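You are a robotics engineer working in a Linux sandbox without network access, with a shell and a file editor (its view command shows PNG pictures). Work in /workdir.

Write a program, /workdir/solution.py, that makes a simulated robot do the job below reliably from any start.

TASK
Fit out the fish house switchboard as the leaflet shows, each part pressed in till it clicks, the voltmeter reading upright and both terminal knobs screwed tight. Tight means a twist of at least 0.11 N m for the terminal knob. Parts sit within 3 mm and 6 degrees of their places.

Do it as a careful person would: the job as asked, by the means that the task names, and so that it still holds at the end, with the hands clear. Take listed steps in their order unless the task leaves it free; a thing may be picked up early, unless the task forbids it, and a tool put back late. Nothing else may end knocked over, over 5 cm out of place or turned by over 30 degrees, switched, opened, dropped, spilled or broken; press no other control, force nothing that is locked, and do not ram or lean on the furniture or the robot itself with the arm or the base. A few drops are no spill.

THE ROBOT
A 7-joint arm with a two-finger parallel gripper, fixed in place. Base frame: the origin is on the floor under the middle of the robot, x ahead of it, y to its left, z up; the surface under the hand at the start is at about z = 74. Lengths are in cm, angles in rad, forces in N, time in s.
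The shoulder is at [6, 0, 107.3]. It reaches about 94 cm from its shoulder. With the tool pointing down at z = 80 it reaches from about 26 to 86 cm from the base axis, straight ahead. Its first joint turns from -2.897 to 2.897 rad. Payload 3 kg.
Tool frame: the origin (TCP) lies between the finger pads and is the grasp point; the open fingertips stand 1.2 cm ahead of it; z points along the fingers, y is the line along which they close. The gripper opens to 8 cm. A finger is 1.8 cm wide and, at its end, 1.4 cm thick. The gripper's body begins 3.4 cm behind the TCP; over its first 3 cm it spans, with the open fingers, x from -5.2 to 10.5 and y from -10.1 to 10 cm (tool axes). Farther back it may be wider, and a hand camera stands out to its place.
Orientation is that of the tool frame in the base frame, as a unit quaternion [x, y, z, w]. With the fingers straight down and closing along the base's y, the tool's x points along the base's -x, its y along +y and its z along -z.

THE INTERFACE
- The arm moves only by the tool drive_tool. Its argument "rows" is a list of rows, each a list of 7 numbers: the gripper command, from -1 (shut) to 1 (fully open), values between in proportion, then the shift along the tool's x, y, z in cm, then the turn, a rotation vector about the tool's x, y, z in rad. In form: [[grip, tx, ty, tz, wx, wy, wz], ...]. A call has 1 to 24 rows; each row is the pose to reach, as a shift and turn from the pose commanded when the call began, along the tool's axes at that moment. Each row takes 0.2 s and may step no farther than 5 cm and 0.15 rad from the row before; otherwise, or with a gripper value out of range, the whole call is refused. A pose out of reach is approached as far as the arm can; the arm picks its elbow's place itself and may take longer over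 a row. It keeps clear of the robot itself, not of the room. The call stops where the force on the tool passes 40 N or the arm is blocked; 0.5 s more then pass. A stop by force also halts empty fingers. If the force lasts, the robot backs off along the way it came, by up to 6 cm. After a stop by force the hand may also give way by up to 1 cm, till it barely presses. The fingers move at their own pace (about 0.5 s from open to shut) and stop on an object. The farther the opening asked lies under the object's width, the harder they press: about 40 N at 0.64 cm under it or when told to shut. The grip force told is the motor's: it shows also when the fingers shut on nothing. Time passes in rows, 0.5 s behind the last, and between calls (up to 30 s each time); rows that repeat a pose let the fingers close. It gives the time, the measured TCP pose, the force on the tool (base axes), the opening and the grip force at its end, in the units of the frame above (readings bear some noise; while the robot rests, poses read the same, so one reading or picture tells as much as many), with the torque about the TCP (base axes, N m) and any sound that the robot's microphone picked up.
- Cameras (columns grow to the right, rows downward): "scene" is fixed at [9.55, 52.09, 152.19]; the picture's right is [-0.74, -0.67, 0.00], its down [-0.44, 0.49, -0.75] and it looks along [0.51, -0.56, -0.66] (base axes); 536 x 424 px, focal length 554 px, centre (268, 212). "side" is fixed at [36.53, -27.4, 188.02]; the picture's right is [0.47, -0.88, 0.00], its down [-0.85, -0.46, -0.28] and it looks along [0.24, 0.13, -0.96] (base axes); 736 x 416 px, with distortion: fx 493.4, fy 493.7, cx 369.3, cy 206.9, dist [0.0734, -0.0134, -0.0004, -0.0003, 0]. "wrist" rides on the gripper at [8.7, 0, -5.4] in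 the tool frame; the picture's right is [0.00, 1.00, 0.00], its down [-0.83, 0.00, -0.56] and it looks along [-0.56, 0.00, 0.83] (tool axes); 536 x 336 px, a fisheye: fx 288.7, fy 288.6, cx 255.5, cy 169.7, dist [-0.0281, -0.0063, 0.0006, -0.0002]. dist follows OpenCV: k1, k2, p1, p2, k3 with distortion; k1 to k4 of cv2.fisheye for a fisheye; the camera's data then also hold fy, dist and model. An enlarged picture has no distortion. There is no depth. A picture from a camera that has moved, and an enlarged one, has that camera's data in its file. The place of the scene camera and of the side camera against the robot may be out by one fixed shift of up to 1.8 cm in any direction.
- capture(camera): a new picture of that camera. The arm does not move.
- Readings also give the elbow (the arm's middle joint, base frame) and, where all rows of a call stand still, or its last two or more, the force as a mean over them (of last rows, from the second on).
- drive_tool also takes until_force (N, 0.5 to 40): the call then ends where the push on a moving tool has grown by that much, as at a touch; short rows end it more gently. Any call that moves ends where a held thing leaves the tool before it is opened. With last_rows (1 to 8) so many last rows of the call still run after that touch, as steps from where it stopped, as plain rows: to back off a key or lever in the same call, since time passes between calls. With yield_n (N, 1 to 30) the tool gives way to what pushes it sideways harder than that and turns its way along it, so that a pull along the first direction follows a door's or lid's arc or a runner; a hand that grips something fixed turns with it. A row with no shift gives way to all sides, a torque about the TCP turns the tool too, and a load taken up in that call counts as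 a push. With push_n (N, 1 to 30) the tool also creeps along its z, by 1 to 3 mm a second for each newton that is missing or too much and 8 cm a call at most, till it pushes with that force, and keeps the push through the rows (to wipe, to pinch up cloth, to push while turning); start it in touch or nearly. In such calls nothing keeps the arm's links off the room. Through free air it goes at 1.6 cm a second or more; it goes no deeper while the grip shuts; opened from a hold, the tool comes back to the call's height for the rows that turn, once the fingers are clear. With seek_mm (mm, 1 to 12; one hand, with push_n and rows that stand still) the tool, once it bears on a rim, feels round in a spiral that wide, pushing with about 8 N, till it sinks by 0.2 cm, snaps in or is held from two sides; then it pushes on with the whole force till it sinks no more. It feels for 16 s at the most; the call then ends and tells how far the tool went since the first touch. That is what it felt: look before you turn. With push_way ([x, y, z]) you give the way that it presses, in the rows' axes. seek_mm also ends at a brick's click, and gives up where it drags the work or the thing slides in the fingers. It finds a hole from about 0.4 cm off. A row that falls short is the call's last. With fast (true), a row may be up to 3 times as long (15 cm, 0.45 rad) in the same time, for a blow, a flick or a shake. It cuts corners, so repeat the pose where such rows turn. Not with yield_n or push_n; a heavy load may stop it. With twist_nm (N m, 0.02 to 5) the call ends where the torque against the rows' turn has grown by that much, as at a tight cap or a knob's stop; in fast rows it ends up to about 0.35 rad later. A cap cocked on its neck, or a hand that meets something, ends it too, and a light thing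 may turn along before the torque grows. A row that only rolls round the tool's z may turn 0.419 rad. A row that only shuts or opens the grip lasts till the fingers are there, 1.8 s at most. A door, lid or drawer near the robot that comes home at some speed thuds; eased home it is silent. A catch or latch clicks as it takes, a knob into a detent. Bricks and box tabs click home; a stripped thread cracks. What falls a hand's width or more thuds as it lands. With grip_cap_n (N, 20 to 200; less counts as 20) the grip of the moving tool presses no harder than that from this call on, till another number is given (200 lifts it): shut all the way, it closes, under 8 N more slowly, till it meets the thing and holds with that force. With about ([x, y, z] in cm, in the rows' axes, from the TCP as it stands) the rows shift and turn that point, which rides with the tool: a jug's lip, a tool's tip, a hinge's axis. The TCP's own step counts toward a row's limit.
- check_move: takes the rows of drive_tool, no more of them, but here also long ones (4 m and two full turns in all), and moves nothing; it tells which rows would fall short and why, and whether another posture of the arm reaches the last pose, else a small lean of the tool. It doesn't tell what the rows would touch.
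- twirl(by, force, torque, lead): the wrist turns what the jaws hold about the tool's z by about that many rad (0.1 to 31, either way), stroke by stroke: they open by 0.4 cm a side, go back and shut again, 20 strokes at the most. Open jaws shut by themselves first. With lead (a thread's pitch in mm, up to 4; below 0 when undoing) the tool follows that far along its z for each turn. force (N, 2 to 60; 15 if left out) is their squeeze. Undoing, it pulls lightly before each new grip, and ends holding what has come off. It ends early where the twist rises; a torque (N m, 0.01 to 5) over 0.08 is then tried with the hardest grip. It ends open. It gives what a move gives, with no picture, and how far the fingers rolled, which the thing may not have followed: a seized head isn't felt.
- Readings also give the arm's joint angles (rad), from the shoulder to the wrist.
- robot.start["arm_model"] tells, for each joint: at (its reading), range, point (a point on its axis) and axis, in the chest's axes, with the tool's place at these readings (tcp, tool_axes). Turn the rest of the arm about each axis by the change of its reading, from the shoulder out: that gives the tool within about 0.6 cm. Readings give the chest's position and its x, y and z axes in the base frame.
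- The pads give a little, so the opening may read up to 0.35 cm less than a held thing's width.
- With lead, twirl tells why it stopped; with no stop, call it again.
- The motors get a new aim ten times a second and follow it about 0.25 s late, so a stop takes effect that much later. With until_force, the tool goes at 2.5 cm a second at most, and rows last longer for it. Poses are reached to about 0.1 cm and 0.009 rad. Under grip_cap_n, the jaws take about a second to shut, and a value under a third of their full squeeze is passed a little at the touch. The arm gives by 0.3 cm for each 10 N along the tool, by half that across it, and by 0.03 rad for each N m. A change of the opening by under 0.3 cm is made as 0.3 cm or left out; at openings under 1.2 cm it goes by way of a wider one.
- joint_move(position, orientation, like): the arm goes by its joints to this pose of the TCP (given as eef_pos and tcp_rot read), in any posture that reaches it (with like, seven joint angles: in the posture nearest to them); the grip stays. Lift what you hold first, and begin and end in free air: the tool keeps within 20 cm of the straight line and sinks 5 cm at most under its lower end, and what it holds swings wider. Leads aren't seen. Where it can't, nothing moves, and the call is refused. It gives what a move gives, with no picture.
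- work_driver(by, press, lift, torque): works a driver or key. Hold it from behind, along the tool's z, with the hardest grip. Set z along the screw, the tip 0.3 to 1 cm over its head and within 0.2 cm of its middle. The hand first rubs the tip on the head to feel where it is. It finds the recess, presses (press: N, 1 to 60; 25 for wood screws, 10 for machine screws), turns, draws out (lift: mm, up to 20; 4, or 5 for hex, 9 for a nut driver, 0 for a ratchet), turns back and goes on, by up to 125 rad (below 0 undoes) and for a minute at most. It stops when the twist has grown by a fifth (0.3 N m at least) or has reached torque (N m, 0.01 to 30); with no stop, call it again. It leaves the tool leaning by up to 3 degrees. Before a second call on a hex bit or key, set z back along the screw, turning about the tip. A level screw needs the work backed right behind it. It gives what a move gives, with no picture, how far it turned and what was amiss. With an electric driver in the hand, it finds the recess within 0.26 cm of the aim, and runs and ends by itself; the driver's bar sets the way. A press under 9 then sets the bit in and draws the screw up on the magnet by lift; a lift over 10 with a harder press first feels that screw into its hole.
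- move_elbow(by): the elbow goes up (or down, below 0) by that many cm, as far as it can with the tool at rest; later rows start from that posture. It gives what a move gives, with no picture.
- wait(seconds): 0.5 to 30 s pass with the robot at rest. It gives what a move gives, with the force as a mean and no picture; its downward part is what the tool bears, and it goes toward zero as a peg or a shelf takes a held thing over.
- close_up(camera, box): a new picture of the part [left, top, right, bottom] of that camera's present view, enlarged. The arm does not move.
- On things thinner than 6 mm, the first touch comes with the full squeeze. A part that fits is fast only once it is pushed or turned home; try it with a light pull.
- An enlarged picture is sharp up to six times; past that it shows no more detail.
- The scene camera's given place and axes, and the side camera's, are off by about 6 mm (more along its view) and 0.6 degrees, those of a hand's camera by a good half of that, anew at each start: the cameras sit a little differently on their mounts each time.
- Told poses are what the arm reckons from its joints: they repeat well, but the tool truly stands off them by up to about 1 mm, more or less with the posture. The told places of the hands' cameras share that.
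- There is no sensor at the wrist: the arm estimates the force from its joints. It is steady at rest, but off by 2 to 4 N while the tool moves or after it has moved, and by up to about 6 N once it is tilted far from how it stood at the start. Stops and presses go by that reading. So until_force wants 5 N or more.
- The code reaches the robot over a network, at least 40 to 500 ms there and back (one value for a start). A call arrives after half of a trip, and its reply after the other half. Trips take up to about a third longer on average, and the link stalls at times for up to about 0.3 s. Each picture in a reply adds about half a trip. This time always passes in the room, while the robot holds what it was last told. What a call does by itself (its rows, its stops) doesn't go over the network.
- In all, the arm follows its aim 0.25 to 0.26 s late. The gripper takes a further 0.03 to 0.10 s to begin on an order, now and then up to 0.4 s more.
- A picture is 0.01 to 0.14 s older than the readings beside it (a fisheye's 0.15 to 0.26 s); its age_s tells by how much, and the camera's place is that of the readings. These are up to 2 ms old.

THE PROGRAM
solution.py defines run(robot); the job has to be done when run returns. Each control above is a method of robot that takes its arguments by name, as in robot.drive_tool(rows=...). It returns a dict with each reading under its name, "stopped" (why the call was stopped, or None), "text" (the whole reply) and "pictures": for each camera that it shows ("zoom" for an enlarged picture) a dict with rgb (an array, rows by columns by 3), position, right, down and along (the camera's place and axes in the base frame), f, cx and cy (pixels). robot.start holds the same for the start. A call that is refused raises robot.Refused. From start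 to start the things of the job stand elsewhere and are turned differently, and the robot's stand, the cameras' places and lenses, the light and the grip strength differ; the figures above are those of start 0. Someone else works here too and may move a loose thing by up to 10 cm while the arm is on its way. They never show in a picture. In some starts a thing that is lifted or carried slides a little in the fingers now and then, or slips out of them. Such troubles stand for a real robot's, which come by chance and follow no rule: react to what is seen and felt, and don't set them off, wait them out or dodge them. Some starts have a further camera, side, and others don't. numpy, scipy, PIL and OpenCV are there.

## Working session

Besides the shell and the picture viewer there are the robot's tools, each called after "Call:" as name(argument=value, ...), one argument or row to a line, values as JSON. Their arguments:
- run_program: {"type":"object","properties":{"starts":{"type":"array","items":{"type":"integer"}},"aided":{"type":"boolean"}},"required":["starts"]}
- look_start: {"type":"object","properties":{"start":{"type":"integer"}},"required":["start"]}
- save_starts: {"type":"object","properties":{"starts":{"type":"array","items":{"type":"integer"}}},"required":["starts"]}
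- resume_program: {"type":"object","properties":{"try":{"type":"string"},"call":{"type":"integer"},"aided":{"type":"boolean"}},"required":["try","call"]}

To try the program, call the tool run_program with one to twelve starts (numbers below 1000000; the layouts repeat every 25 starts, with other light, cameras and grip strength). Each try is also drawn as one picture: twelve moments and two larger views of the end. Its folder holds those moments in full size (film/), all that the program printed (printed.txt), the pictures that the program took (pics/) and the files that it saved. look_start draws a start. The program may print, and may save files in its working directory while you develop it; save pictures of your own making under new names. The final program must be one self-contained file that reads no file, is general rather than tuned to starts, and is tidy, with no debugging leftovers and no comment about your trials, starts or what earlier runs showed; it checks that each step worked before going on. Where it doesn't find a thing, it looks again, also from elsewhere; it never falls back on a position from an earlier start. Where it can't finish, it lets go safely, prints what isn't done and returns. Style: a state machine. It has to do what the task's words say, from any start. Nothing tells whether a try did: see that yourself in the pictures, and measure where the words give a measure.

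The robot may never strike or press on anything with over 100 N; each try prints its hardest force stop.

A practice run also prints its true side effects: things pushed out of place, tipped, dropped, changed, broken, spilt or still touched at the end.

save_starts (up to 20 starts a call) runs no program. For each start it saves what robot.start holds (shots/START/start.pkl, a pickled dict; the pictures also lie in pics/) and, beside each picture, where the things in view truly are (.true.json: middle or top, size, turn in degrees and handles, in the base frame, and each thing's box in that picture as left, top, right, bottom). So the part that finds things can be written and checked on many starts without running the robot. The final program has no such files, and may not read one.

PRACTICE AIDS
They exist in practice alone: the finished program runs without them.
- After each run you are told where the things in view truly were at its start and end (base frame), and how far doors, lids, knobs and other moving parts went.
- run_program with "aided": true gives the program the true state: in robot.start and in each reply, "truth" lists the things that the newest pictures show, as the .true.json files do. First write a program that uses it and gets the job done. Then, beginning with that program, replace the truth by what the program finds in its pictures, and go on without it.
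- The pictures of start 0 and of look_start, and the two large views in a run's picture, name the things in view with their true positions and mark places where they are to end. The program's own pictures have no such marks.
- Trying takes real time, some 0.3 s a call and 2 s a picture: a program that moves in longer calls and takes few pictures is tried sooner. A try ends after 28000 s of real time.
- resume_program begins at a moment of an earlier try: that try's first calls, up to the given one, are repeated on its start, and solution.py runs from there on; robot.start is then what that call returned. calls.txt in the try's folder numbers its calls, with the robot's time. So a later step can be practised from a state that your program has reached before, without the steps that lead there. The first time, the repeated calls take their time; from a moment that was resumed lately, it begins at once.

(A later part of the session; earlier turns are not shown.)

```bash
cd /workdir && wc -l src/*.py && ls runs | tail -20
```

```text
  201 src/a_geom.py
  205 src/b_models.py
  344 src/c_vision.py
   99 src/d_arm.py
  120 src/e_hand.py
  162 src/f_room.py
  152 src/g_finding.py
  226 src/h_planner.py
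   98 src/i_scout.py
  354 src/j_job.py
 1961 total
006_start0
007_start6
008_start0
009_start1
009_start2
010_start0
011_start0
012_start0
013_start0
014_start21
014_start23
014_start4
015_start0
016_start0
016_start1
016_start2
016_start3
017_start0
018_start0
018_start1
```

```bash
cd /workdir && cat src/a_geom.py src/b_models.py
```

```text
"""Fits out the fish house switchboard in the leaflet's order.

Lengths are in cm and poses are 4 x 4 matrices. Everything is found with the wrist
camera, by laying known shapes over its pictures.
"""
import copy
import itertools
from collections import Counter
from dataclasses import dataclass, field
from enum import Enum, auto
from functools import cached_property

import cv2
import numpy as np
from scipy import ndimage
from scipy.spatial.transform import Rotation

X, Y, Z = np.eye(3)


# ---------------------------------------------------------------- poses

def pose(place=(0, 0, 0), axes=None):
    out = np.eye(4)
    out[:3, 3] = place
    if axes is not None:
        out[:3, :3] = axes
    return out


def poses_from(places, axes):
    out = np.tile(np.eye(4), (len(places), 1, 1))
    out[:, :3, 3], out[:, :3, :3] = places, axes
    return out


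def turn(axis, degrees):
    return pose(axes=Rotation.from_rotvec(np.asarray(axis, float) * np.radians(degrees)).as_matrix())


def nudge(six):
    """The pose given by a shift and a rotation vector."""
    return pose(six[:3], Rotation.from_rotvec(six[3:]).as_matrix())


def as_six(transform):
    return np.r_[transform[:3, 3], Rotation.from_matrix(transform[:3, :3]).as_rotvec()]


def inverse(transform):
    back = transform[:3, :3].T
    return pose(-back @ transform[:3, 3], back)


def apply(transform, points):
    return np.asarray(points, float) @ transform[:3, :3].T + transform[:3, 3]


def raised(transform, by):
    return pose(by * Z) @ transform


def unit(vectors):
    return vectors / np.maximum(np.linalg.norm(vectors, axis=-1, keepdims=True), 1e-12)


def heading(vector):
    return np.degrees(np.arctan2(vector[1], vector[0]))


def wrapped(degrees):
    return (degrees + 180) % 360 - 180


def angle_between(a, b):
    return np.degrees(np.arccos(np.clip(unit(a) @ unit(b), -1, 1)))


# ---------------------------------------------------------------- solids

class Solid:
    """A convex body of one paint: a stack of rings with equally many corners."""

    def __init__(self, rings, paint, fillet=0.0):
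        rings = np.asarray(rings, float)
        self.paint, self.fillet, self.axes = paint, fillet, np.eye(3)
        levels, corners = rings.shape[:2]
        self.points = rings.reshape(-1, 3)
        self.middle = self.points.mean(0)
        self.radius = np.linalg.norm(self.points - self.middle, axis=1).max()
        onward = np.roll(rings, -1, axis=1)
        sides = np.cross(onward[:-1] - rings[:-1], rings[1:] - rings[:-1]).reshape(-1, 3)
        cap = np.cross(rings[0], onward[0]).sum(0)
        normals = unit(np.vstack([sides, cap, cap]))
        anchors = np.vstack([rings[:-1].reshape(-1, 3), rings[0, 0], rings[-1, 0]])
        self.normals = normals * np.sign(((anchors - self.middle) * normals).sum(1))[:, None]
        self.offsets = (anchors * self.normals).sum(1)

        index = np.arange(levels * corners).reshape(levels, corners)
        walls = index[:-1]
        below = np.vstack([np.full(corners, len(sides)), walls])
        above = np.vstack([walls, np.full(corners, len(sides) + 1)])
        around = np.stack([index, np.roll(index, -1, 1), below, above], -1)
        upward = np.stack([walls, index[1:], np.roll(walls, 1, 1), walls], -1)
        self.is_print = np.linalg.norm(rings[-1].mean(0) - rings[0].mean(0)) < 0.02
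        self.edges = around[-1] if self.is_print else np.vstack([around.reshape(-1, 4), upward.reshape(-1, 4)])

    def moved(self, transform, paint=None):
        out = copy.copy(self)
        out.paint, out.axes = paint or self.paint, transform[:3, :3] @ self.axes
        out.points, out.middle = apply(transform, self.points), apply(transform, self.middle)
        out.normals = self.normals @ transform[:3, :3].T
        out.offsets = self.offsets + out.normals @ transform[:3, 3]
        return out

    def hit(self, origin, rays):
        """How far each ray runs before it enters the body (infinite for a miss)."""
        out = np.full(len(rays), np.inf)
        gap = self.middle - origin
        near = gap @ gap - (rays @ gap) ** 2 < self.radius ** 2
        slope = rays[near] @ self.normals.T
        reach = (self.offsets - self.normals @ origin) / np.where(np.abs(slope) < 1e-9, 1e-9, slope)
        enter = np.where(slope <= -1e-9, reach, -np.inf).max(1)
        leave = np.where(slope > -1e-9, reach, np.inf).min(1)
        out[near] = np.where((enter < leave) & (enter > 0), enter, np.inf)
        return out


def prism(outline, low, high, paint, fillet=0.0):
    outline = np.asarray(outline, float)
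    return Solid([np.c_[outline, np.full(len(outline), z)] for z in (low, high)], paint, fillet)


def box(at, size, low, high, paint, fillet=0.0):
    return prism(np.add(at, np.multiply([(-1, -1), (1, -1), (1, 1), (-1, 1)], size) / 2), low, high, paint, fillet)


def lathe(at, profile, paint, corners=32):
    """A round body from its (radius, height) pairs."""
    angles = np.arange(corners) * 2 * np.pi / corners
    circle = np.c_[np.cos(angles), np.sin(angles)]
    return Solid([np.c_[np.add(at, r * circle), np.full(corners, z)] for r, z in profile], paint)


def patch(at, size, height, paint):
    """A flat print: a rectangle, or a disc where the size is one number."""
    if np.ndim(size) == 0:
        return lathe(at, [(size / 2, height), (size / 2, height + 0.004)], paint)
    return box(at, size, height, height + 0.004, paint)


def moved(solids, transform, paint=None):
    return [solid.moved(transform, paint) for solid in solids]


def cast(solids, origin, rays):
    """For each ray, the index of the first solid that it meets (or -1) and the distance."""
    depths = np.array([solid.hit(origin, rays) for solid in solids])
    depth = depths.min(0)
    return np.where(np.isfinite(depth), depths.argmin(0), -1), depth


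FAR = 3.0


class Blocks:
    """The boxes round some solids, for telling how near other boxes come to them."""

    def __init__(self, solids, grown=0.0):
        solids = [solid for solid in solids if not solid.is_print]
        low, high = (np.array([end(solid.points @ solid.axes, 0) for solid in solids]) for end in (np.min, np.max))
        self.axes, self.middles = np.array([solid.axes for solid in solids]), (low + high) / 2
        self.halves = (high - low) / 2 + grown
        self.poses = poses_from((self.axes @ self.middles[:, :, None])[:, :, 0], self.axes)

    def gaps(self, poses, halves):
        """For each row of boxes, a lower bound of its distance from the nearest block, FAR at the most."""
        count, each = poses.shape[:2]
        poses, halves = poses.reshape(-1, 4, 4), np.broadcast_to(halves, (count, each, 3)).reshape(-1, 3)
        offsets = (poses[:, :3, 3] @ np.hstack(self.axes)).reshape(len(poses), -1, 3) - self.middles
        near = (np.abs(offsets) - self.halves).max(2) < np.linalg.norm(halves, axis=1)[:, None] + FAR
        theirs, mine = np.nonzero(near)
        own = poses[theirs, :3, :3].transpose(0, 2, 1) @ self.axes[mine]
        ways = unit(np.concatenate([np.broadcast_to(np.eye(3), own.shape), own]
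                                   + [np.cross(axis, own) + 1e-6 * axis for axis in np.eye(3)], 1))
        apart = (np.abs(ways @ offsets[theirs, mine, :, None]) - np.abs(ways) @ self.halves[mine, :, None]
                 - np.abs(ways @ own.transpose(0, 2, 1)) @ halves[theirs, :, None])
        gaps = np.full(count, FAR)
        np.minimum.at(gaps, theirs // each, apart.max((1, 2)))
        return gaps

    def gaps_to(self, others, frames):
        """The same for other blocks, carried in each of the frames."""
        return self.gaps(frames[:, None] @ others.poses, others.halves)

    def lowest(self, frames):
        """The height of the lowest corner, with the blocks carried in each of the frames."""
        ups = (frames[:, None] @ self.poses)[:, :, 2]
        return (ups[:, :, 3] - (np.abs(ups[:, :, :3]) * self.halves).sum(2)).min(1)


# ---------------------------------------------------------------- the things

# The board's frame lies in the middle of its top, x to the right and y up as its print reads.
BOARD_SIZE, BOARD_HEIGHT = (30.0, 19.0), 4.2
COLUMNS, ROUND_ROW, RELAY_ROW, ROCKER_ROW = (-11.5, -5.8, -0.1), 5.8, 0.0, -6.0
FUSE_BLOCK = (9.3, -3.0)
FUSE_SLOTS = [(FUSE_BLOCK[0] + dx, FUSE_BLOCK[1] + dy) for dy in (2.6, 0, -2.6) for dx in (-1.25, 1.25)]
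FUSE_COLOURS = ("red", "yellow", "blue", "red", "yellow", "blue")
STUDS = {"red": (6.8, 6.2), "dark": (11.8, 6.2)}
RIM_HEIGHT, SOCKET_HEIGHT, STUD_FOOT, STUD_TOP = 0.2, 1.4, 0.8, 1.7
FOUR = [(a, b) for a in (-1, 1) for b in (-1, 1)]


def board_solids():
    solids = [box((0, 0), BOARD_SIZE, -BOARD_HEIGHT, 0, "grey")]
    solids += [box((side * 16.1, 0), (2.2, 3.0), -BOARD_HEIGHT, 0.7 - BOARD_HEIGHT, "any") for side in (-1, 1)]
    for at in [(x, ROUND_ROW) for x in COLUMNS] + [(COLUMNS[2], RELAY_ROW)]:
        solids.append(lathe(at, [(2.0, 0), (2.0, RIM_HEIGHT)], "dark"))
    solids += [box((x, ROCKER_ROW), (2.9, 3.9), 0, RIM_HEIGHT, "dark") for x in COLUMNS]
    for x in COLUMNS[:2]:
        solids.append(box((x, RELAY_ROW), (3.4, 3.4), 0, SOCKET_HEIGHT, "slate"))
        solids += [patch((x + 0.8 * a, RELAY_ROW + 0.8 * b), (0.97, 0.38), SOCKET_HEIGHT, "recess") for a, b in FOUR]
    solids += [box(FUSE_BLOCK, (5.0, 7.8), 0, 0.38, "dark"), box(FUSE_BLOCK, (5.0, 7.8), 0.38, SOCKET_HEIGHT, "white")]
    for (x, y), colour in zip(FUSE_SLOTS, FUSE_COLOURS):
        solids.append(patch((x, y), (1.7, 0.33), SOCKET_HEIGHT, "recess"))
        solids.append(patch((x + np.sign(x - FUSE_BLOCK[0]) * 2.75, y), (1.6, 1.2), 0, colour + " print"))
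    for colour, at in STUDS.items():
        solids.append(lathe(at, [(1.09, 0), (1.09, STUD_FOOT - 0.1), (0.99, STUD_FOOT)], colour))
        solids.append(patch(at, 1.2, STUD_FOOT, "brass"))
        solids.append(lathe(at, [(0.3, STUD_FOOT), (0.3, STUD_TOP)], "any", 12))
    return solids


BOARD = board_solids()

# The rack's frame lies in the middle of its top.
RACK_HEIGHT = 1.8
RACK_SLOTS = [(x, y) for y in (-1.8, 1.8) for x in (-4.2, 0, 4.2)]
RACK = ([box((0, 0), (12.8, 7.2), -RACK_HEIGHT, 0, "timber")]
        + [patch(at, (1.64, 0.17), 0, "slit") for at in RACK_SLOTS])

# The leaflet's frame lies in the middle of its foot, on the bench, y pointing away from its reader.
LEAFLET_SIZE, LEAFLET_LEAN = (42.0, 30.0), 28.0
LEAFLET = [box((0, LEAFLET_SIZE[1] / 2), LEAFLET_SIZE, -0.3, 0, "paper").moved(turn(X, 90 - LEAFLET_LEAN))]
LEAFLET_FOOT = ([box((0, 6), (LEAFLET_SIZE[0], 12), -0.3, 0, "paper").moved(turn(X, 90 - LEAFLET_LEAN))]
                + [box((0, -1.5), (LEAFLET_SIZE[0] + 6, 3), -0.1, 0, "bench")]
                + [box((side * 22.5, 3), (3, 6), -0.1, 0, "bench") for side in (-1, 1)])
EASEL = [box((0, (y + 15) / 2), (LEAFLET_SIZE[0], 15 - y), 0, 1.88 * y, "any") for y in (3, 6, 9, 12)]

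# The board is screwed to the middle of its bench. The walls and the shelf keep to these bounds round it.
BENCH_HALF = (68.0, 40.0)
WALLS = [box((0, 60), (400, 40), -80, 100, "any"), box((88, 0), (40, 400), -80, 100, "any"),
         box((0, 51), (400, 40), 31, 100, "any")]


@dataclass(frozen=True, eq=False)
class Grip:
    """A way to hold a part: the line along which the jaws close, the spot, the width there, and if it bears a push."""
    axis: np.ndarray
    height: float
    width: float
    firm: bool = True


@dataclass(eq=False)
class Kind:
    """A sort of part. Its frame lies in the face that it is seated on, z pointing out of the board.

    It looks the same after a turn of `repeat` degrees. Over its seat, it begins to go in at the height
    `entry` and then sinks freely down to the height `catch`.
    """
    name: str
    family: str
    colour: str
    solids: list
    grips: list
    lying: list
    repeat: int
    entry: float
    catch: float
    points: np.ndarray = field(init=False)
    rests: list = field(init=False)

    def __post_init__(self):
        self.points = np.vstack([solid.points for solid in self.solids if not solid.is_print])
        self.middle = (self.points.min(0) + self.points.max(0)) / 2
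        self.radius = np.linalg.norm(self.points - self.middle, axis=1).max()
        self.depth = -self.points[:, 2].min()
        self.top = self.points[:, 2].max()
        self.hull = [box(self.middle[:2], np.ptp(self.points, axis=0)[:2], -self.depth, self.top, "any")]
        self.is_round = self.family in ("round", "knob")
        self.rests = [self.settled(attitude) for attitude in [np.eye(4)] + self.lying]

    def settled(self, attitude):
        """The pose in which the part, turned like that, rests on z = 0 with its middle over the origin."""
        shift = -apply(attitude, self.middle)
        shift[2] = -apply(attitude, self.points)[:, 2].min()
        return pose(shift) @ attitude


def blade(at, width, length, thickness):
    half, tip = width / 2, 0.12
    outline = [(-half, 0), (-half, tip - length), (tip - half, -length),
               (half - tip, -length), (half, tip - length), (half, 0)]
    return prism(outline, -thickness / 2, thickness / 2, "metal").moved(pose((*at, 0)) @ turn(X, 90))


def all_round(height, width):
    return [Grip(turn(Z, angle)[:3, 0], height, width) for angle in range(0, 180, 15)]


UPSIDE_DOWN = turn(X, 180)


def fuse(colour):
    solids = [box((0, 0), (1.85, 0.46), 0, 1.02, colour, 0.04), box((0, 0), (1.9, 0.5), 1.02, 1.23, colour, 0.04)]
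    solids += [blade((side * 0.465, 0), 0.52, 0.65, 0.065) for side in (-1, 1)]
    return Kind(colour + " fuse", "fuse", colour, solids, [Grip(X, 1.0, 1.88, False), Grip(Y, 0.55, 0.48)],
                [turn(X, 89), turn(Y, 90), UPSIDE_DOWN], 180, 0.65, 0.38)


def relay():
    solids = [box((0, 0), (2.8, 2.8), 0, 2.5, "ivory", 0.12)]
    solids += [blade((0.8 * a, 0.8 * b), 0.63, 1.1, 0.08) for a, b in FOUR]
    solids += [patch((0, side * 1.05), (2.5, 0.2), 2.5, "ink") for side in (-1, 1)]
    grips = [Grip(axis, height, 2.8, firm) for axis in (X, Y) for height, firm in ((1.3, True), (2.1, False))]
    return Kind("relay", "relay", "pale", solids, grips, [turn(Y, 90), turn(X, 90), UPSIDE_DOWN], 180, 1.1, 0.5)


def rocker(colour):
    solids = [box((0, 0), (2.0, 3.02), -1.98, 0, "dark", 0.17), box((0, 0), (2.44, 3.47), 0, 0.9, colour, 0.1)]
    for side in (-1, 1):
        wedge = [(0, 0.9), (side * 1.34, 0.9), (side * 1.34, 1.29), (0, 1.05)]
        solids.append(prism(wedge, -0.96, 0.96, colour).moved(turn(Z, 90) @ turn(X, 90)))
    return Kind(colour + " rocker", "rocker", colour, solids, [Grip(X, 0.5, 2.44), Grip(Y, 0.5, 3.47)],
                [turn(Y, 82.8), turn(X, 82.8), UPSIDE_DOWN], 180, 2.0, 0.2)


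def round_part(name, colour, head_paint, face, repeat):
    solids = [lathe((0, 0), [(1.23, -2.6), (1.41, -2.42), (1.41, 0)], "dark"),
              lathe((0, 0), [(1.8, 0), (1.8, 0.88), (1.68, 1.0)], head_paint)] + face
    lying = [turn(Y, 81.1)] + ([UPSIDE_DOWN] if name != "lamp" else [])
    return Kind(name, "round", colour, solids, all_round(0.5, 3.6), lying, repeat, 2.6, 0.15)


def dial():
    pivot = pose((0, -0.19, 0))
    marks = [patch((0, 0), 3.0, 1.0, "white"),
             prism([(-0.11, -1.18), (0.11, -1.18), (0.21, -0.37), (-0.21, -0.37)], 1.004, 1.008, "ink")]
    marks += [patch((0, 1.22), (0.08, 0.27), 1.004, "ink").moved(pivot @ turn(Z, a)) for a in (-61, -30, 0, 30, 61)]
    return marks + [patch((0, 0.58), (0.09, 1.16), 1.008, "red print").moved(pivot @ turn(Z, 69))]


def knob(colour):
    solids = [lathe((0, 0), [(1.0, 0), (1.0, 1.52), (0.81, 1.79)], colour), patch((0, 0), 1.0, -0.004, "brass")]
    solids[1] = solids[1].moved(pose((0, 0, -0.004)) @ UPSIDE_DOWN)
    name = "red knob" if colour == "red" else "black knob"
    return Kind(name, "knob", colour, solids, all_round(0.85, 2.0), [turn(Y, 90), UPSIDE_DOWN], 0, 0.9, 0.58)


FUSES = {colour: fuse(colour) for colour in ("red", "yellow", "blue")}
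ROCKERS = {colour: rocker(colour) for colour in ("green", "blue", "red")}
KNOBS = {colour: knob(colour) for colour in STUDS}
RELAY = relay()
COVER = Kind("fuse cover", "cover", "pale",
             [box((0, 0), (5.66, 8.45), 0, 2.4, "clear", 0.05), patch((0, 0), (2.8, 1.0), 2.4, "white")],
             [Grip(X, 1.35, 5.66)], [turn(Y, 90), turn(X, 90)], 180, 0.8, 0.15)
VOLTMETER = round_part("voltmeter", "pale", "chrome", dial(), 360)
CHARGER = round_part("USB charger", "blue", "blue",
                     [patch((0, side * 0.45), (1.27, 0.48), 1.0, "ink") for side in (-1, 1)], 180)
OUTLET = round_part("power outlet", "dark", "dark",
                    [patch((0, 0), 2.39, 1.0, "metal"), patch((0, 0), 2.08, 1.004, "dark"),
                     patch((0, 0), 0.5, 1.008, "brass")], 0)
LAMP = round_part("lamp", "orange", "orange",
                  [lathe((0, 0), [(1.5 * np.cos(a), 1.0 + 1.12 * np.sin(a)) for a in np.radians([0, 20, 40, 60, 78])],
                         "orange", 24)], 0)

# The leaflet's steps in their order: each part with its place on the board.
STEPS = ([(FUSES[colour], pose((*at, SOCKET_HEIGHT))) for at, colour in zip(FUSE_SLOTS, FUSE_COLOURS)]
         + [(COVER, pose((*FUSE_BLOCK, 0.6)))]
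         + [(KNOBS[colour], pose((*at, STUD_FOOT))) for colour, at in STUDS.items()]
         + [(kind, pose((x, ROUND_ROW, RIM_HEIGHT))) for kind, x in zip((VOLTMETER, CHARGER, OUTLET), COLUMNS)]
         + [(LAMP, pose((COLUMNS[2], RELAY_ROW, RIM_HEIGHT)))]
         + [(RELAY, pose((x, RELAY_ROW, SOCKET_HEIGHT))) for x in COLUMNS[:2]]
         + [(kind, pose((x, ROCKER_ROW, RIM_HEIGHT))) for kind, x in zip(ROCKERS.values(), COLUMNS)])
KINDS = list(dict.fromkeys(kind for kind, _ in STEPS))

# The hand, in the tool's frame.
FULL_OPENING, TIP, PAD_HALF = 8.0, 1.2, 0.9
CAMERA_MOUNT = pose((8.66, 0, -5.32)) @ turn(Y, -34.16) @ turn(Z, 90)
HAND_BODY = [box((0, 0), (4.0, 20.2), -6.5, -3.4, "any"), box((0, 0), (6.2, 20.4), -12.0, -6.5, "any"),
             box((-4.0, 0), (2.5, 3.6), -9.8, -5.6, "any"), box((0, 0), (9.0, 9.0), -26.0, -12.0, "any"),
             box((0, 0), (3.1, 3.1), -2.6, 0.05, "any").moved(CAMERA_MOUNT),
             box((0, 0), (8.0, 1.8), -0.8, 0.8, "any").moved(pose((5.8, 0, -9.0)) @ turn(Y, -30))]


def fingers(opening, grown=0.0):
    solids = []
    for side in (-1, 1):
        for inner, outer, half, back, front in ((0, 1.45, PAD_HALF, -0.9, TIP), (0.7, 2.7, 1.05, -3.4, -0.9)):
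            solids.append(box((0, side * (opening + inner + outer) / 2), np.add((2 * half, outer - inner), 2 * grown),
                              back - grown, front + grown, "any"))
    return solids
```

```bash
cd /workdir && cat src/d_arm.py src/e_hand.py src/f_room.py
```

```text
# ---------------------------------------------------------------- the arm's kinematics

TOOL_DOWN = np.diag([-1.0, 1.0, -1.0])

# The elbow and the wrist stay bent by this much (rad), since the arm may flip over where they are straight.
ELBOW_BEND, WRIST_BEND, WRIST_SWIVEL = 0.5, 0.22, 2.0


def swing_and_twist(axes):
    """Splits tool axes into a lean from straight down (rotation vectors) and a heading (rad)."""
    axes = np.asarray(axes).reshape(-1, 3, 3)
    along = axes[:, :, 2]
    swing = unit(np.cross(-Z, along)) * np.arccos(np.clip(-along[:, 2], -1, 1))[:, None]
    level = Rotation.from_rotvec(-swing).as_matrix() @ axes
    return swing, np.arctan2(-level[:, 1, 0], -level[:, 0, 0])


def tool_axes(swing, twist):
    return (Rotation.from_rotvec(swing) * Rotation.from_rotvec(np.outer(twist, Z))).as_matrix() @ TOOL_DOWN


def leaning(place, facing, tilt):
    """A tool pose whose camera lies on the side of that heading, and whose fingers are swung that way by the tilt."""
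    return pose(place) @ turn(Z, facing + 180) @ pose(axes=TOOL_DOWN) @ turn(Y, tilt)


class Kinematics:
    """Forward and inverse kinematics for many poses at once."""

    def __init__(self, start):
        model = start["arm_model"]
        chest = pose(start["chest position"], np.transpose(start["chest axes"]))
        self.at = np.array(model["at"])
        self.low, self.high = np.transpose(model["range"])
        self.points = apply(chest, model["point"])
        self.axes = unit(np.array(model["axis"]) @ chest[:3, :3].T)
        self.tool = chest @ pose(model["tcp"], np.transpose(model["tool_axes"]))
        self.shoulder = self.points[0]
        self.skew = np.array([np.cross(np.eye(3), axis) for axis in self.axes])

    def forward(self, joints):
        """Tool poses, and each joint's point and axis."""
        count = len(joints)
        turned, shift = np.tile(np.eye(3), (count, 1, 1)), np.zeros((count, 3))
        points, axes = np.zeros((2, count, 7, 3))
        for j, skew in enumerate(self.skew):
            points[:, j], axes[:, j] = turned @ self.points[j] + shift, turned @ self.axes[j]
            angle = (joints[:, j] - self.at[j])[:, None, None]
            turned = turned @ (np.eye(3) + np.sin(angle) * skew + (1 - np.cos(angle)) * (skew @ skew))
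            shift = points[:, j] - turned @ self.points[j]
        return poses_from(shift, turned) @ self.tool, points, axes

    def bearing(self, places):
        offset = np.asarray(places).reshape(-1, 3) - self.shoulder
        return np.arctan2(offset[:, 1], offset[:, 0])

    def roll_for(self, targets):
        """The last joint's angle that goes with each pose's heading, within that joint's range."""
        middle = (self.low[6] + self.high[6]) / 2
        roll = self.bearing(targets[:, :3, 3]) - swing_and_twist(targets[:, :3, :3])[1]
        return (roll - middle + np.pi) % (2 * np.pi) - np.pi + middle

    def solve(self, targets, rolls=None, spare=0.1):
        """Elbow-up joint angles for the poses, and whether each one is reached."""
        targets = np.asarray(targets).reshape(-1, 4, 4)
        joints = np.tile([0, 0.4, 0, 1.6, 0, 1.1, 0], (len(targets), 1))
        joints[:, 0] = self.bearing(targets[:, :3, 3])
        joints[:, 6] = self.roll_for(targets) if rolls is None else rolls
        low, high = self.low + spare, self.high - spare
        low[3], low[4], high[4], low[5] = ELBOW_BEND, -WRIST_SWIVEL, WRIST_SWIVEL, WRIST_BEND
        joints = np.clip(joints, low, high)
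        for step in range(45):
            tools, points, axes = self.forward(joints)
            miss = np.c_[(targets[:, :3, 3] - tools[:, :3, 3]) / 30,
                         Rotation.from_matrix(targets[:, :3, :3] @ tools[:, :3, :3].transpose(0, 2, 1)).as_rotvec()]
            jacobian = np.concatenate([np.cross(axes, tools[:, None, :3, 3] - points) / 30, axes], 2)
            free = np.where((joints <= low) | (joints >= high), 0.05, 1.0)[:, :, None]
            ease = np.zeros_like(joints)
            ease[:, 2] = -0.3 * joints[:, 2] * (step < 35)
            wanted = miss - (ease[:, :, None] * jacobian).sum(1)
            normal = jacobian.transpose(0, 2, 1) @ (free * jacobian) + (2e-2 if step < 15 else 1e-3) * np.eye(6)
            change = ((free * jacobian) @ np.linalg.solve(normal, wanted[:, :, None]))[:, :, 0] + ease
            joints = np.clip(joints + change * np.minimum(1, 0.3 / np.abs(change).max(1, initial=1e-9))[:, None],
                             low, high)
        reached = (np.linalg.norm(miss[:, :3], axis=1) < 0.12 / 30) & (np.linalg.norm(miss[:, 3:], axis=1) < 0.01)
        return joints, reached & (np.abs(joints[:, 2]) < 0.3)

    def links(self, joints):
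        """Boxes that cover the forearm and the wrist: their poses and half sizes."""
        _, points, axes = self.forward(joints)
        elbow, wrist, across = points[:, 3], points[:, 5], axes[:, 5]
        level = unit(np.cross(across, Z + 1e-3 * X))
        forearm = unit(elbow - wrist)
        beside = unit(np.cross(forearm, across))
        poses = [poses_from(wrist, np.stack([across, level, np.cross(across, level)], 2)),
                 poses_from((elbow + wrist) / 2, np.stack([np.cross(beside, forearm), beside, forearm], 2))]
        return np.stack(poses, 1), np.array([(12.0, 5.2, 5.4), (9.0, 6.5, 17.0)])


# ---------------------------------------------------------------- the hand

ROW_SHIFT, ROW_TURN, ROWS_A_CALL = 4.5, 0.13, 24
WRIST_PICTURE, WRIST_CENTRE, WRIST_F = (536, 336), np.array([255.5, 169.7]), 288.7


def straight(start, end, step=ROW_SHIFT):
    """Evenly spaced poses from just after the start up to the end."""
    shift = end[:3, 3] - start[:3, 3]
    spin = Rotation.from_matrix(end[:3, :3] @ start[:3, :3].T).as_rotvec()
    count = max(1, int(np.ceil(max(np.linalg.norm(shift) / step, np.linalg.norm(spin) / ROW_TURN))))
    shares = np.arange(1, count + 1)[:, None] / count
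    return list(poses_from(start[:3, 3] + shares * shift, Rotation.from_rotvec(shares * spin).as_matrix() @ start[:3, :3]))


class Hand:
    """The robot's controls in terms of poses, with its newest readings."""

    def __init__(self, robot):
        self.robot, self.arm, self.lens = robot, Kinematics(robot.start), Lens()
        self.command = 1.0
        self.note(robot.start)
        self.aim = self.pose

    def note(self, reply):
        self.reply = reply
        self.pose = pose(reply["eef_pos"], Rotation.from_quat(reply["tcp_rot"]).as_matrix())
        self.joints, self.force = np.array(reply["joint angles"]), np.array(reply["ft_force"])
        self.opening = reply["gripper_width"]
        return reply["stopped"]

    def drive(self, path, **options):
        """Goes through the poses, a row for each, and tells why it was stopped, if it was."""
        path = list(path)
        while path:
            sixes = [as_six(inverse(self.aim) @ target) for target in path[:ROWS_A_CALL]]
            steps = np.linalg.norm(np.diff(sixes, axis=0)[:, 3:], axis=1)
            count = 1 + np.argmax(np.r_[steps > 0.148, True])
            rows = [[self.command, *six.tolist()] for six in sixes[:count]]
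            if self.note(self.robot.drive_tool(rows=rows, **options)):
                self.aim = self.pose
                return self.reply["stopped"]
            self.aim, path = path[count - 1], path[count:]
        return None

    def move(self, target, step=ROW_SHIFT, **options):
        return self.drive(straight(self.aim, target, step), **options)

    def follow(self, path, **options):
        """Goes through free air, comes to rest, and tells whether it got to the path's end."""
        if self.drive(path + path[-1:] * (0 if options else 2), **options):
            return False
        miss = as_six(inverse(self.aim) @ self.pose)
        if np.linalg.norm(miss[:3]) < 0.3 and np.linalg.norm(miss[3:]) < 0.025:
            return True
        self.aim = self.pose
        return False

    def command_jaws(self, opening):
        """Sets the opening that goes with the coming moves."""
        self.command = float(np.clip(2 * opening / FULL_OPENING - 1, -1, 1))

    def set_jaws(self, opening):
        self.command_jaws(opening)
        self.drive([self.aim])

    def feel_down(self, lowest, step):
        """Sinks step by step, down to a height at the most, and tells whether something bears the hand."""
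        while self.aim[2, 3] > lowest + 0.01:
            stopped = self.move(raised(self.aim, -min(step, self.aim[2, 3] - lowest)), 0.25)
            if stopped or self.pose[2, 3] - self.aim[2, 3] > 0.14:
                return True
        return False

    def ease(self):
        """Takes off a downward push."""
        if self.pose[2, 3] - self.aim[2, 3] > 0.05:
            self.move(raised(self.aim, self.pose[2, 3] - self.aim[2, 3]))

    def press(self, touching):
        """Presses down from a pose, harder and harder, and tells whether something clicked."""
        for depth in np.arange(0.5, 2.6, 0.35):
            stopped = self.move(raised(touching, -depth), 0.3)
            if "snap" in str(self.reply.get("heard")):
                return True
            if stopped:
                break
        return False

    def twirl(self, torque, pitch):
        """Screws on what the jaws hold, for some strokes, and tells why it was stopped, if it was."""
        self.note(self.robot.twirl(by=25, force=15, torque=torque, lead=pitch))
        self.aim = self.pose
        self.command_jaws(self.opening)
        return self.reply["stopped"]

    def is_tangled(self):
        """Whether the wrist has flipped over, so that straight moves would run into its stops."""
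        return self.joints[5] < 0 or abs(self.joints[4]) > 2.5

    def swing_to(self, target):
        """Goes by the joints, into the usual posture."""
        joints = self.arm.solve(target)[0][0]
        self.note(self.robot.joint_move(position=target[:3, 3].tolist(), like=joints.tolist(),
                                        orientation=Rotation.from_matrix(target[:3, :3]).as_quat().tolist()))
        self.aim = self.pose if self.reply["stopped"] else target

    def look(self, point=None, half=None):
        """An enlarged wrist picture: of all that lies ahead, or of so many cm round a point."""
        frame = [55, 0, 456, 320]
        if point is not None:
            ahead = apply(inverse(self.pose @ CAMERA_MOUNT @ self.lens.seating), point)
            middle = WRIST_CENTRE + WRIST_F * unit(ahead[:2]) * np.radians(angle_between(ahead, Z))
            size = np.clip(WRIST_F * np.arctan(half / np.linalg.norm(ahead)), 25, 160)
            middle = np.clip(middle, (size, 12), np.subtract(WRIST_PICTURE, (size, 12)))
            sizes = np.array([size, min(size, middle[1], WRIST_PICTURE[1] - middle[1])])
            frame = [int(edge) for edge in (*(middle - sizes), *(middle + sizes))]
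        return View(self.robot.close_up(camera="wrist", box=frame)["pictures"]["zoom"], self.lens, self.opening)


# ---------------------------------------------------------------- the room

@dataclass(eq=False)
class Part:
    kind: Kind
    pose: np.ndarray

    @property
    def middle(self):
        return apply(self.pose, self.kind.middle)

    @property
    def slant(self):
        return angle_between(self.pose[:3, 2], Z)

    @property
    def floor(self):
        return apply(self.pose, self.kind.points)[:, 2].min()

    @property
    def hull(self):
        return moved(self.kind.hull, self.pose)

    @property
    def solids(self):
        return moved(self.kind.solids, self.pose)


@dataclass
class Room:
    """What is known of the bench and of all that is on it."""
    board: np.ndarray
    leaflet: np.ndarray = None
    rack: np.ndarray = None
    loose: list = field(default_factory=list)
    fitted: list = field(default_factory=list)

    @property
    def bench(self):
        return self.board[2, 3] - BOARD_HEIGHT

    def on_bench(self, x, y, height=0.0):
        return apply(self.board, (x, y, height - BOARD_HEIGHT))

    def fixtures(self):
        """All that stays where it is. Till the leaflet is found, it is taken to stand right behind the board."""
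        guesses = [self.board @ pose((x, 12, -BOARD_HEIGHT)) for x in (-12, 12)]
        solids = moved(BOARD, self.board)
        for leaflet in guesses if self.leaflet is None else [self.leaflet]:
            solids += moved(LEAFLET + EASEL, leaflet)
        solids += [] if self.rack is None else moved(RACK, self.rack)
        return solids + [solid for part in self.fitted for solid in part.hull]

    def obstacles(self, without=()):
        loose = [solid for part in self.loose if part not in without for solid in part.hull]
        return Blocks(self.fixtures() + moved(WALLS, self.board) + loose)

    def holes(self):
        """The air over the half of the board that has holes in it, into which a small part could fall."""
        return Blocks([box((COLUMNS[1], 0), (17, 18), 0, 40, "any").moved(self.board)])


# ---------------------------------------------------------------- ways through the room

BODY_BLOCKS, FINGER_BLOCKS = Blocks(HAND_BODY, 0.1), Blocks(fingers(0))
ROLL_SPARE, OVER_PARTS = 0.3, 5.2


class Pilot:
    """Finds poses and paths in which the arm keeps clear of the room."""

    def __init__(self, hand, room):
        self.hand, self.arm, self.room = hand, hand.arm, room

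    def hand_gaps(self, tools, openings, world):
        boxes = np.tile(FINGER_BLOCKS.poses, (len(tools), 1, 1, 1))
        boxes[:, :, 1, 3] += np.sign(boxes[:, :, 1, 3]) * np.reshape(openings, (-1, 1)) / 2
        return np.min([world.gaps(tools[:, None] @ boxes, FINGER_BLOCKS.halves), world.gaps_to(BODY_BLOCKS, tools),
                       BODY_BLOCKS.lowest(tools) - self.room.bench], 0)

    def arm_fits(self, tools, world, rolls=None):
        """Whether the arm reaches each pose, with its links clear of the room."""
        joints, reached = self.arm.solve(tools, rolls)
        if rolls is None:
            reached &= (joints[:, 6] > self.arm.low[6] + ROLL_SPARE) & (joints[:, 6] < self.arm.high[6] - ROLL_SPARE)
        links, halves = self.arm.links(joints)
        return reached & (world.gaps(links, halves) > 0.8) & (links[:, 0, 2, 3] - halves[0, 2] > self.room.bench + 1)

    def hover(self, tools, load=None):
        """The poses right over these in which the hand and its load pass over any loose part."""
        lowest = np.min([blocks.lowest(tools) for blocks in (FINGER_BLOCKS, BODY_BLOCKS, load) if blocks], 0)
        return poses_from(tools[:, :3, 3] + np.outer(np.maximum(self.room.bench + OVER_PARTS - lowest, 2.5), Z),
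                          tools[:, :3, :3])

    def present_roll(self):
        roll = self.arm.roll_for(self.hand.aim[None])[0]
        return roll + 2 * np.pi * np.round((self.hand.joints[6] - roll) / (2 * np.pi))

    def crossing(self, start, goal, bulge):
        """Poses from the start to the goal, bowed to one side, and the last joint's angle in each."""
        ends = np.array([start, goal])
        chord = goal[:3, 3] - start[:3, 3]
        bearings, rolls = self.arm.bearing(ends[:, :3, 3]), [self.present_roll(), self.arm.roll_for(goal[None])[0]]
        leans = Rotation.from_rotvec(np.outer(-bearings, Z)).apply(swing_and_twist(ends[:, :3, :3])[0])
        for count in (*range(1, 12), *range(12, 200, 3)):
            shares = np.linspace(0, 1, count + 1)[:, None]
            places = start[:3, 3] + shares * chord + bulge * np.sin(np.pi * shares) * unit(np.cross(Z, chord))
            bearing, roll = self.arm.bearing(places), np.linspace(*rolls, count + 1)
            swing = Rotation.from_rotvec(np.outer(bearing, Z)).apply(leans[0] + shares * (leans[1] - leans[0]))
            axes = tool_axes(swing, bearing - roll)
            turns = Rotation.from_matrix(axes[1:] @ axes[:-1].transpose(0, 2, 1)).magnitude()
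            if turns.max() <= ROW_TURN and np.linalg.norm(np.diff(places, axis=0), axis=1).max() <= ROW_SHIFT:
                break
        return poses_from(places, axes)[1:], roll[1:]

    def route(self, goal, world, load=None, shunned=None):
        """A short clear path to the goal: up, across and down. The load also keeps out of the shunned blocks."""
        start, opening = self.hand.aim, self.hand.opening
        distance = np.linalg.norm((goal - start)[:2, 3])
        ways = [(lift, bulge) for lift in (0, 2, 4, 7, 11, 16, 23) for bulge in (0, 6, -6, 12, -12, 20, -20, 30, -30)
                if abs(bulge) < distance + 1e-3]
        for margin in (1.2, 0.3):
            for lift, bulge in sorted(ways, key=lambda way: way[0] + 0.3 * abs(way[1])):
                top = min(start[2, 3], goal[2, 3]) + lift
                up, over = (raised(end, max(0, top - end[2, 3])) for end in (start, goal))
                across, rolls = self.crossing(up, over, bulge)
                lowest = min(blocks.lowest(across).min() for blocks in (FINGER_BLOCKS, BODY_BLOCKS, load) if blocks)
                if lowest < self.room.bench + OVER_PARTS - 0.7:
                    continue
                gaps = self.hand_gaps(across, opening, world)
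                if load:
                    gaps = np.minimum(gaps, world.gaps_to(load, across))
                if load and shunned and margin > 1:
                    gaps = np.minimum(gaps, shunned.gaps_to(load, across) + margin)
                if gaps.min() >= margin and self.arm_fits(across, world, rolls).all():
                    return ((straight(start, up) + [up] if top > start[2, 3] else []) + list(across)
                            + ([over] + straight(over, goal) if top > goal[2, 3] else []))
        return None

    def efforts(self, tools, start=None):
        """How much of a journey it is to each pose, roughly in seconds."""
        roll = self.present_roll() if start is None else self.arm.roll_for(start[None])[0]
        start = self.hand.aim if start is None else start
        return (np.abs(self.arm.roll_for(tools) - roll) * 1.5 + np.arccos(np.clip(tools[:, :3, 2] @ start[:3, 2], -1, 1))
                + np.linalg.norm(tools[:, :3, 3] - start[:3, 3], axis=1) / 22)

    def viewpoints(self, target, distance, facing=None, tilts=(0, 24, 45)):
        """Poses from which the camera looks down on a point, the handiest first."""
        tools, costs = [], []
        for side, tilt in itertools.product(range(0, 360, 30), tilts):
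            tool = leaning((0, 0, 0), side + heading(target - self.arm.shoulder), tilt)
            camera = tool @ CAMERA_MOUNT @ turn(X, 10)
            eye = target - distance * camera[:3, 2]
            blocked = cast(self.room.fixtures(), eye, camera[None, :3, 2])[1][0] < distance - 2
            tools.append(pose(eye - camera[:3, 3]) @ tool)
            costs.append(abs(tilt - 24) / 15 + 20 * blocked + (0 if facing is None else abs(wrapped(side - facing)) / 3))
        tools, world = np.array(tools), self.room.obstacles()
        good = (self.hand_gaps(tools, FULL_OPENING, world) > 2) & self.arm_fits(tools, world)
        order = np.argsort(costs + self.efforts(tools))
        return list(tools[order[good[order]]])
```

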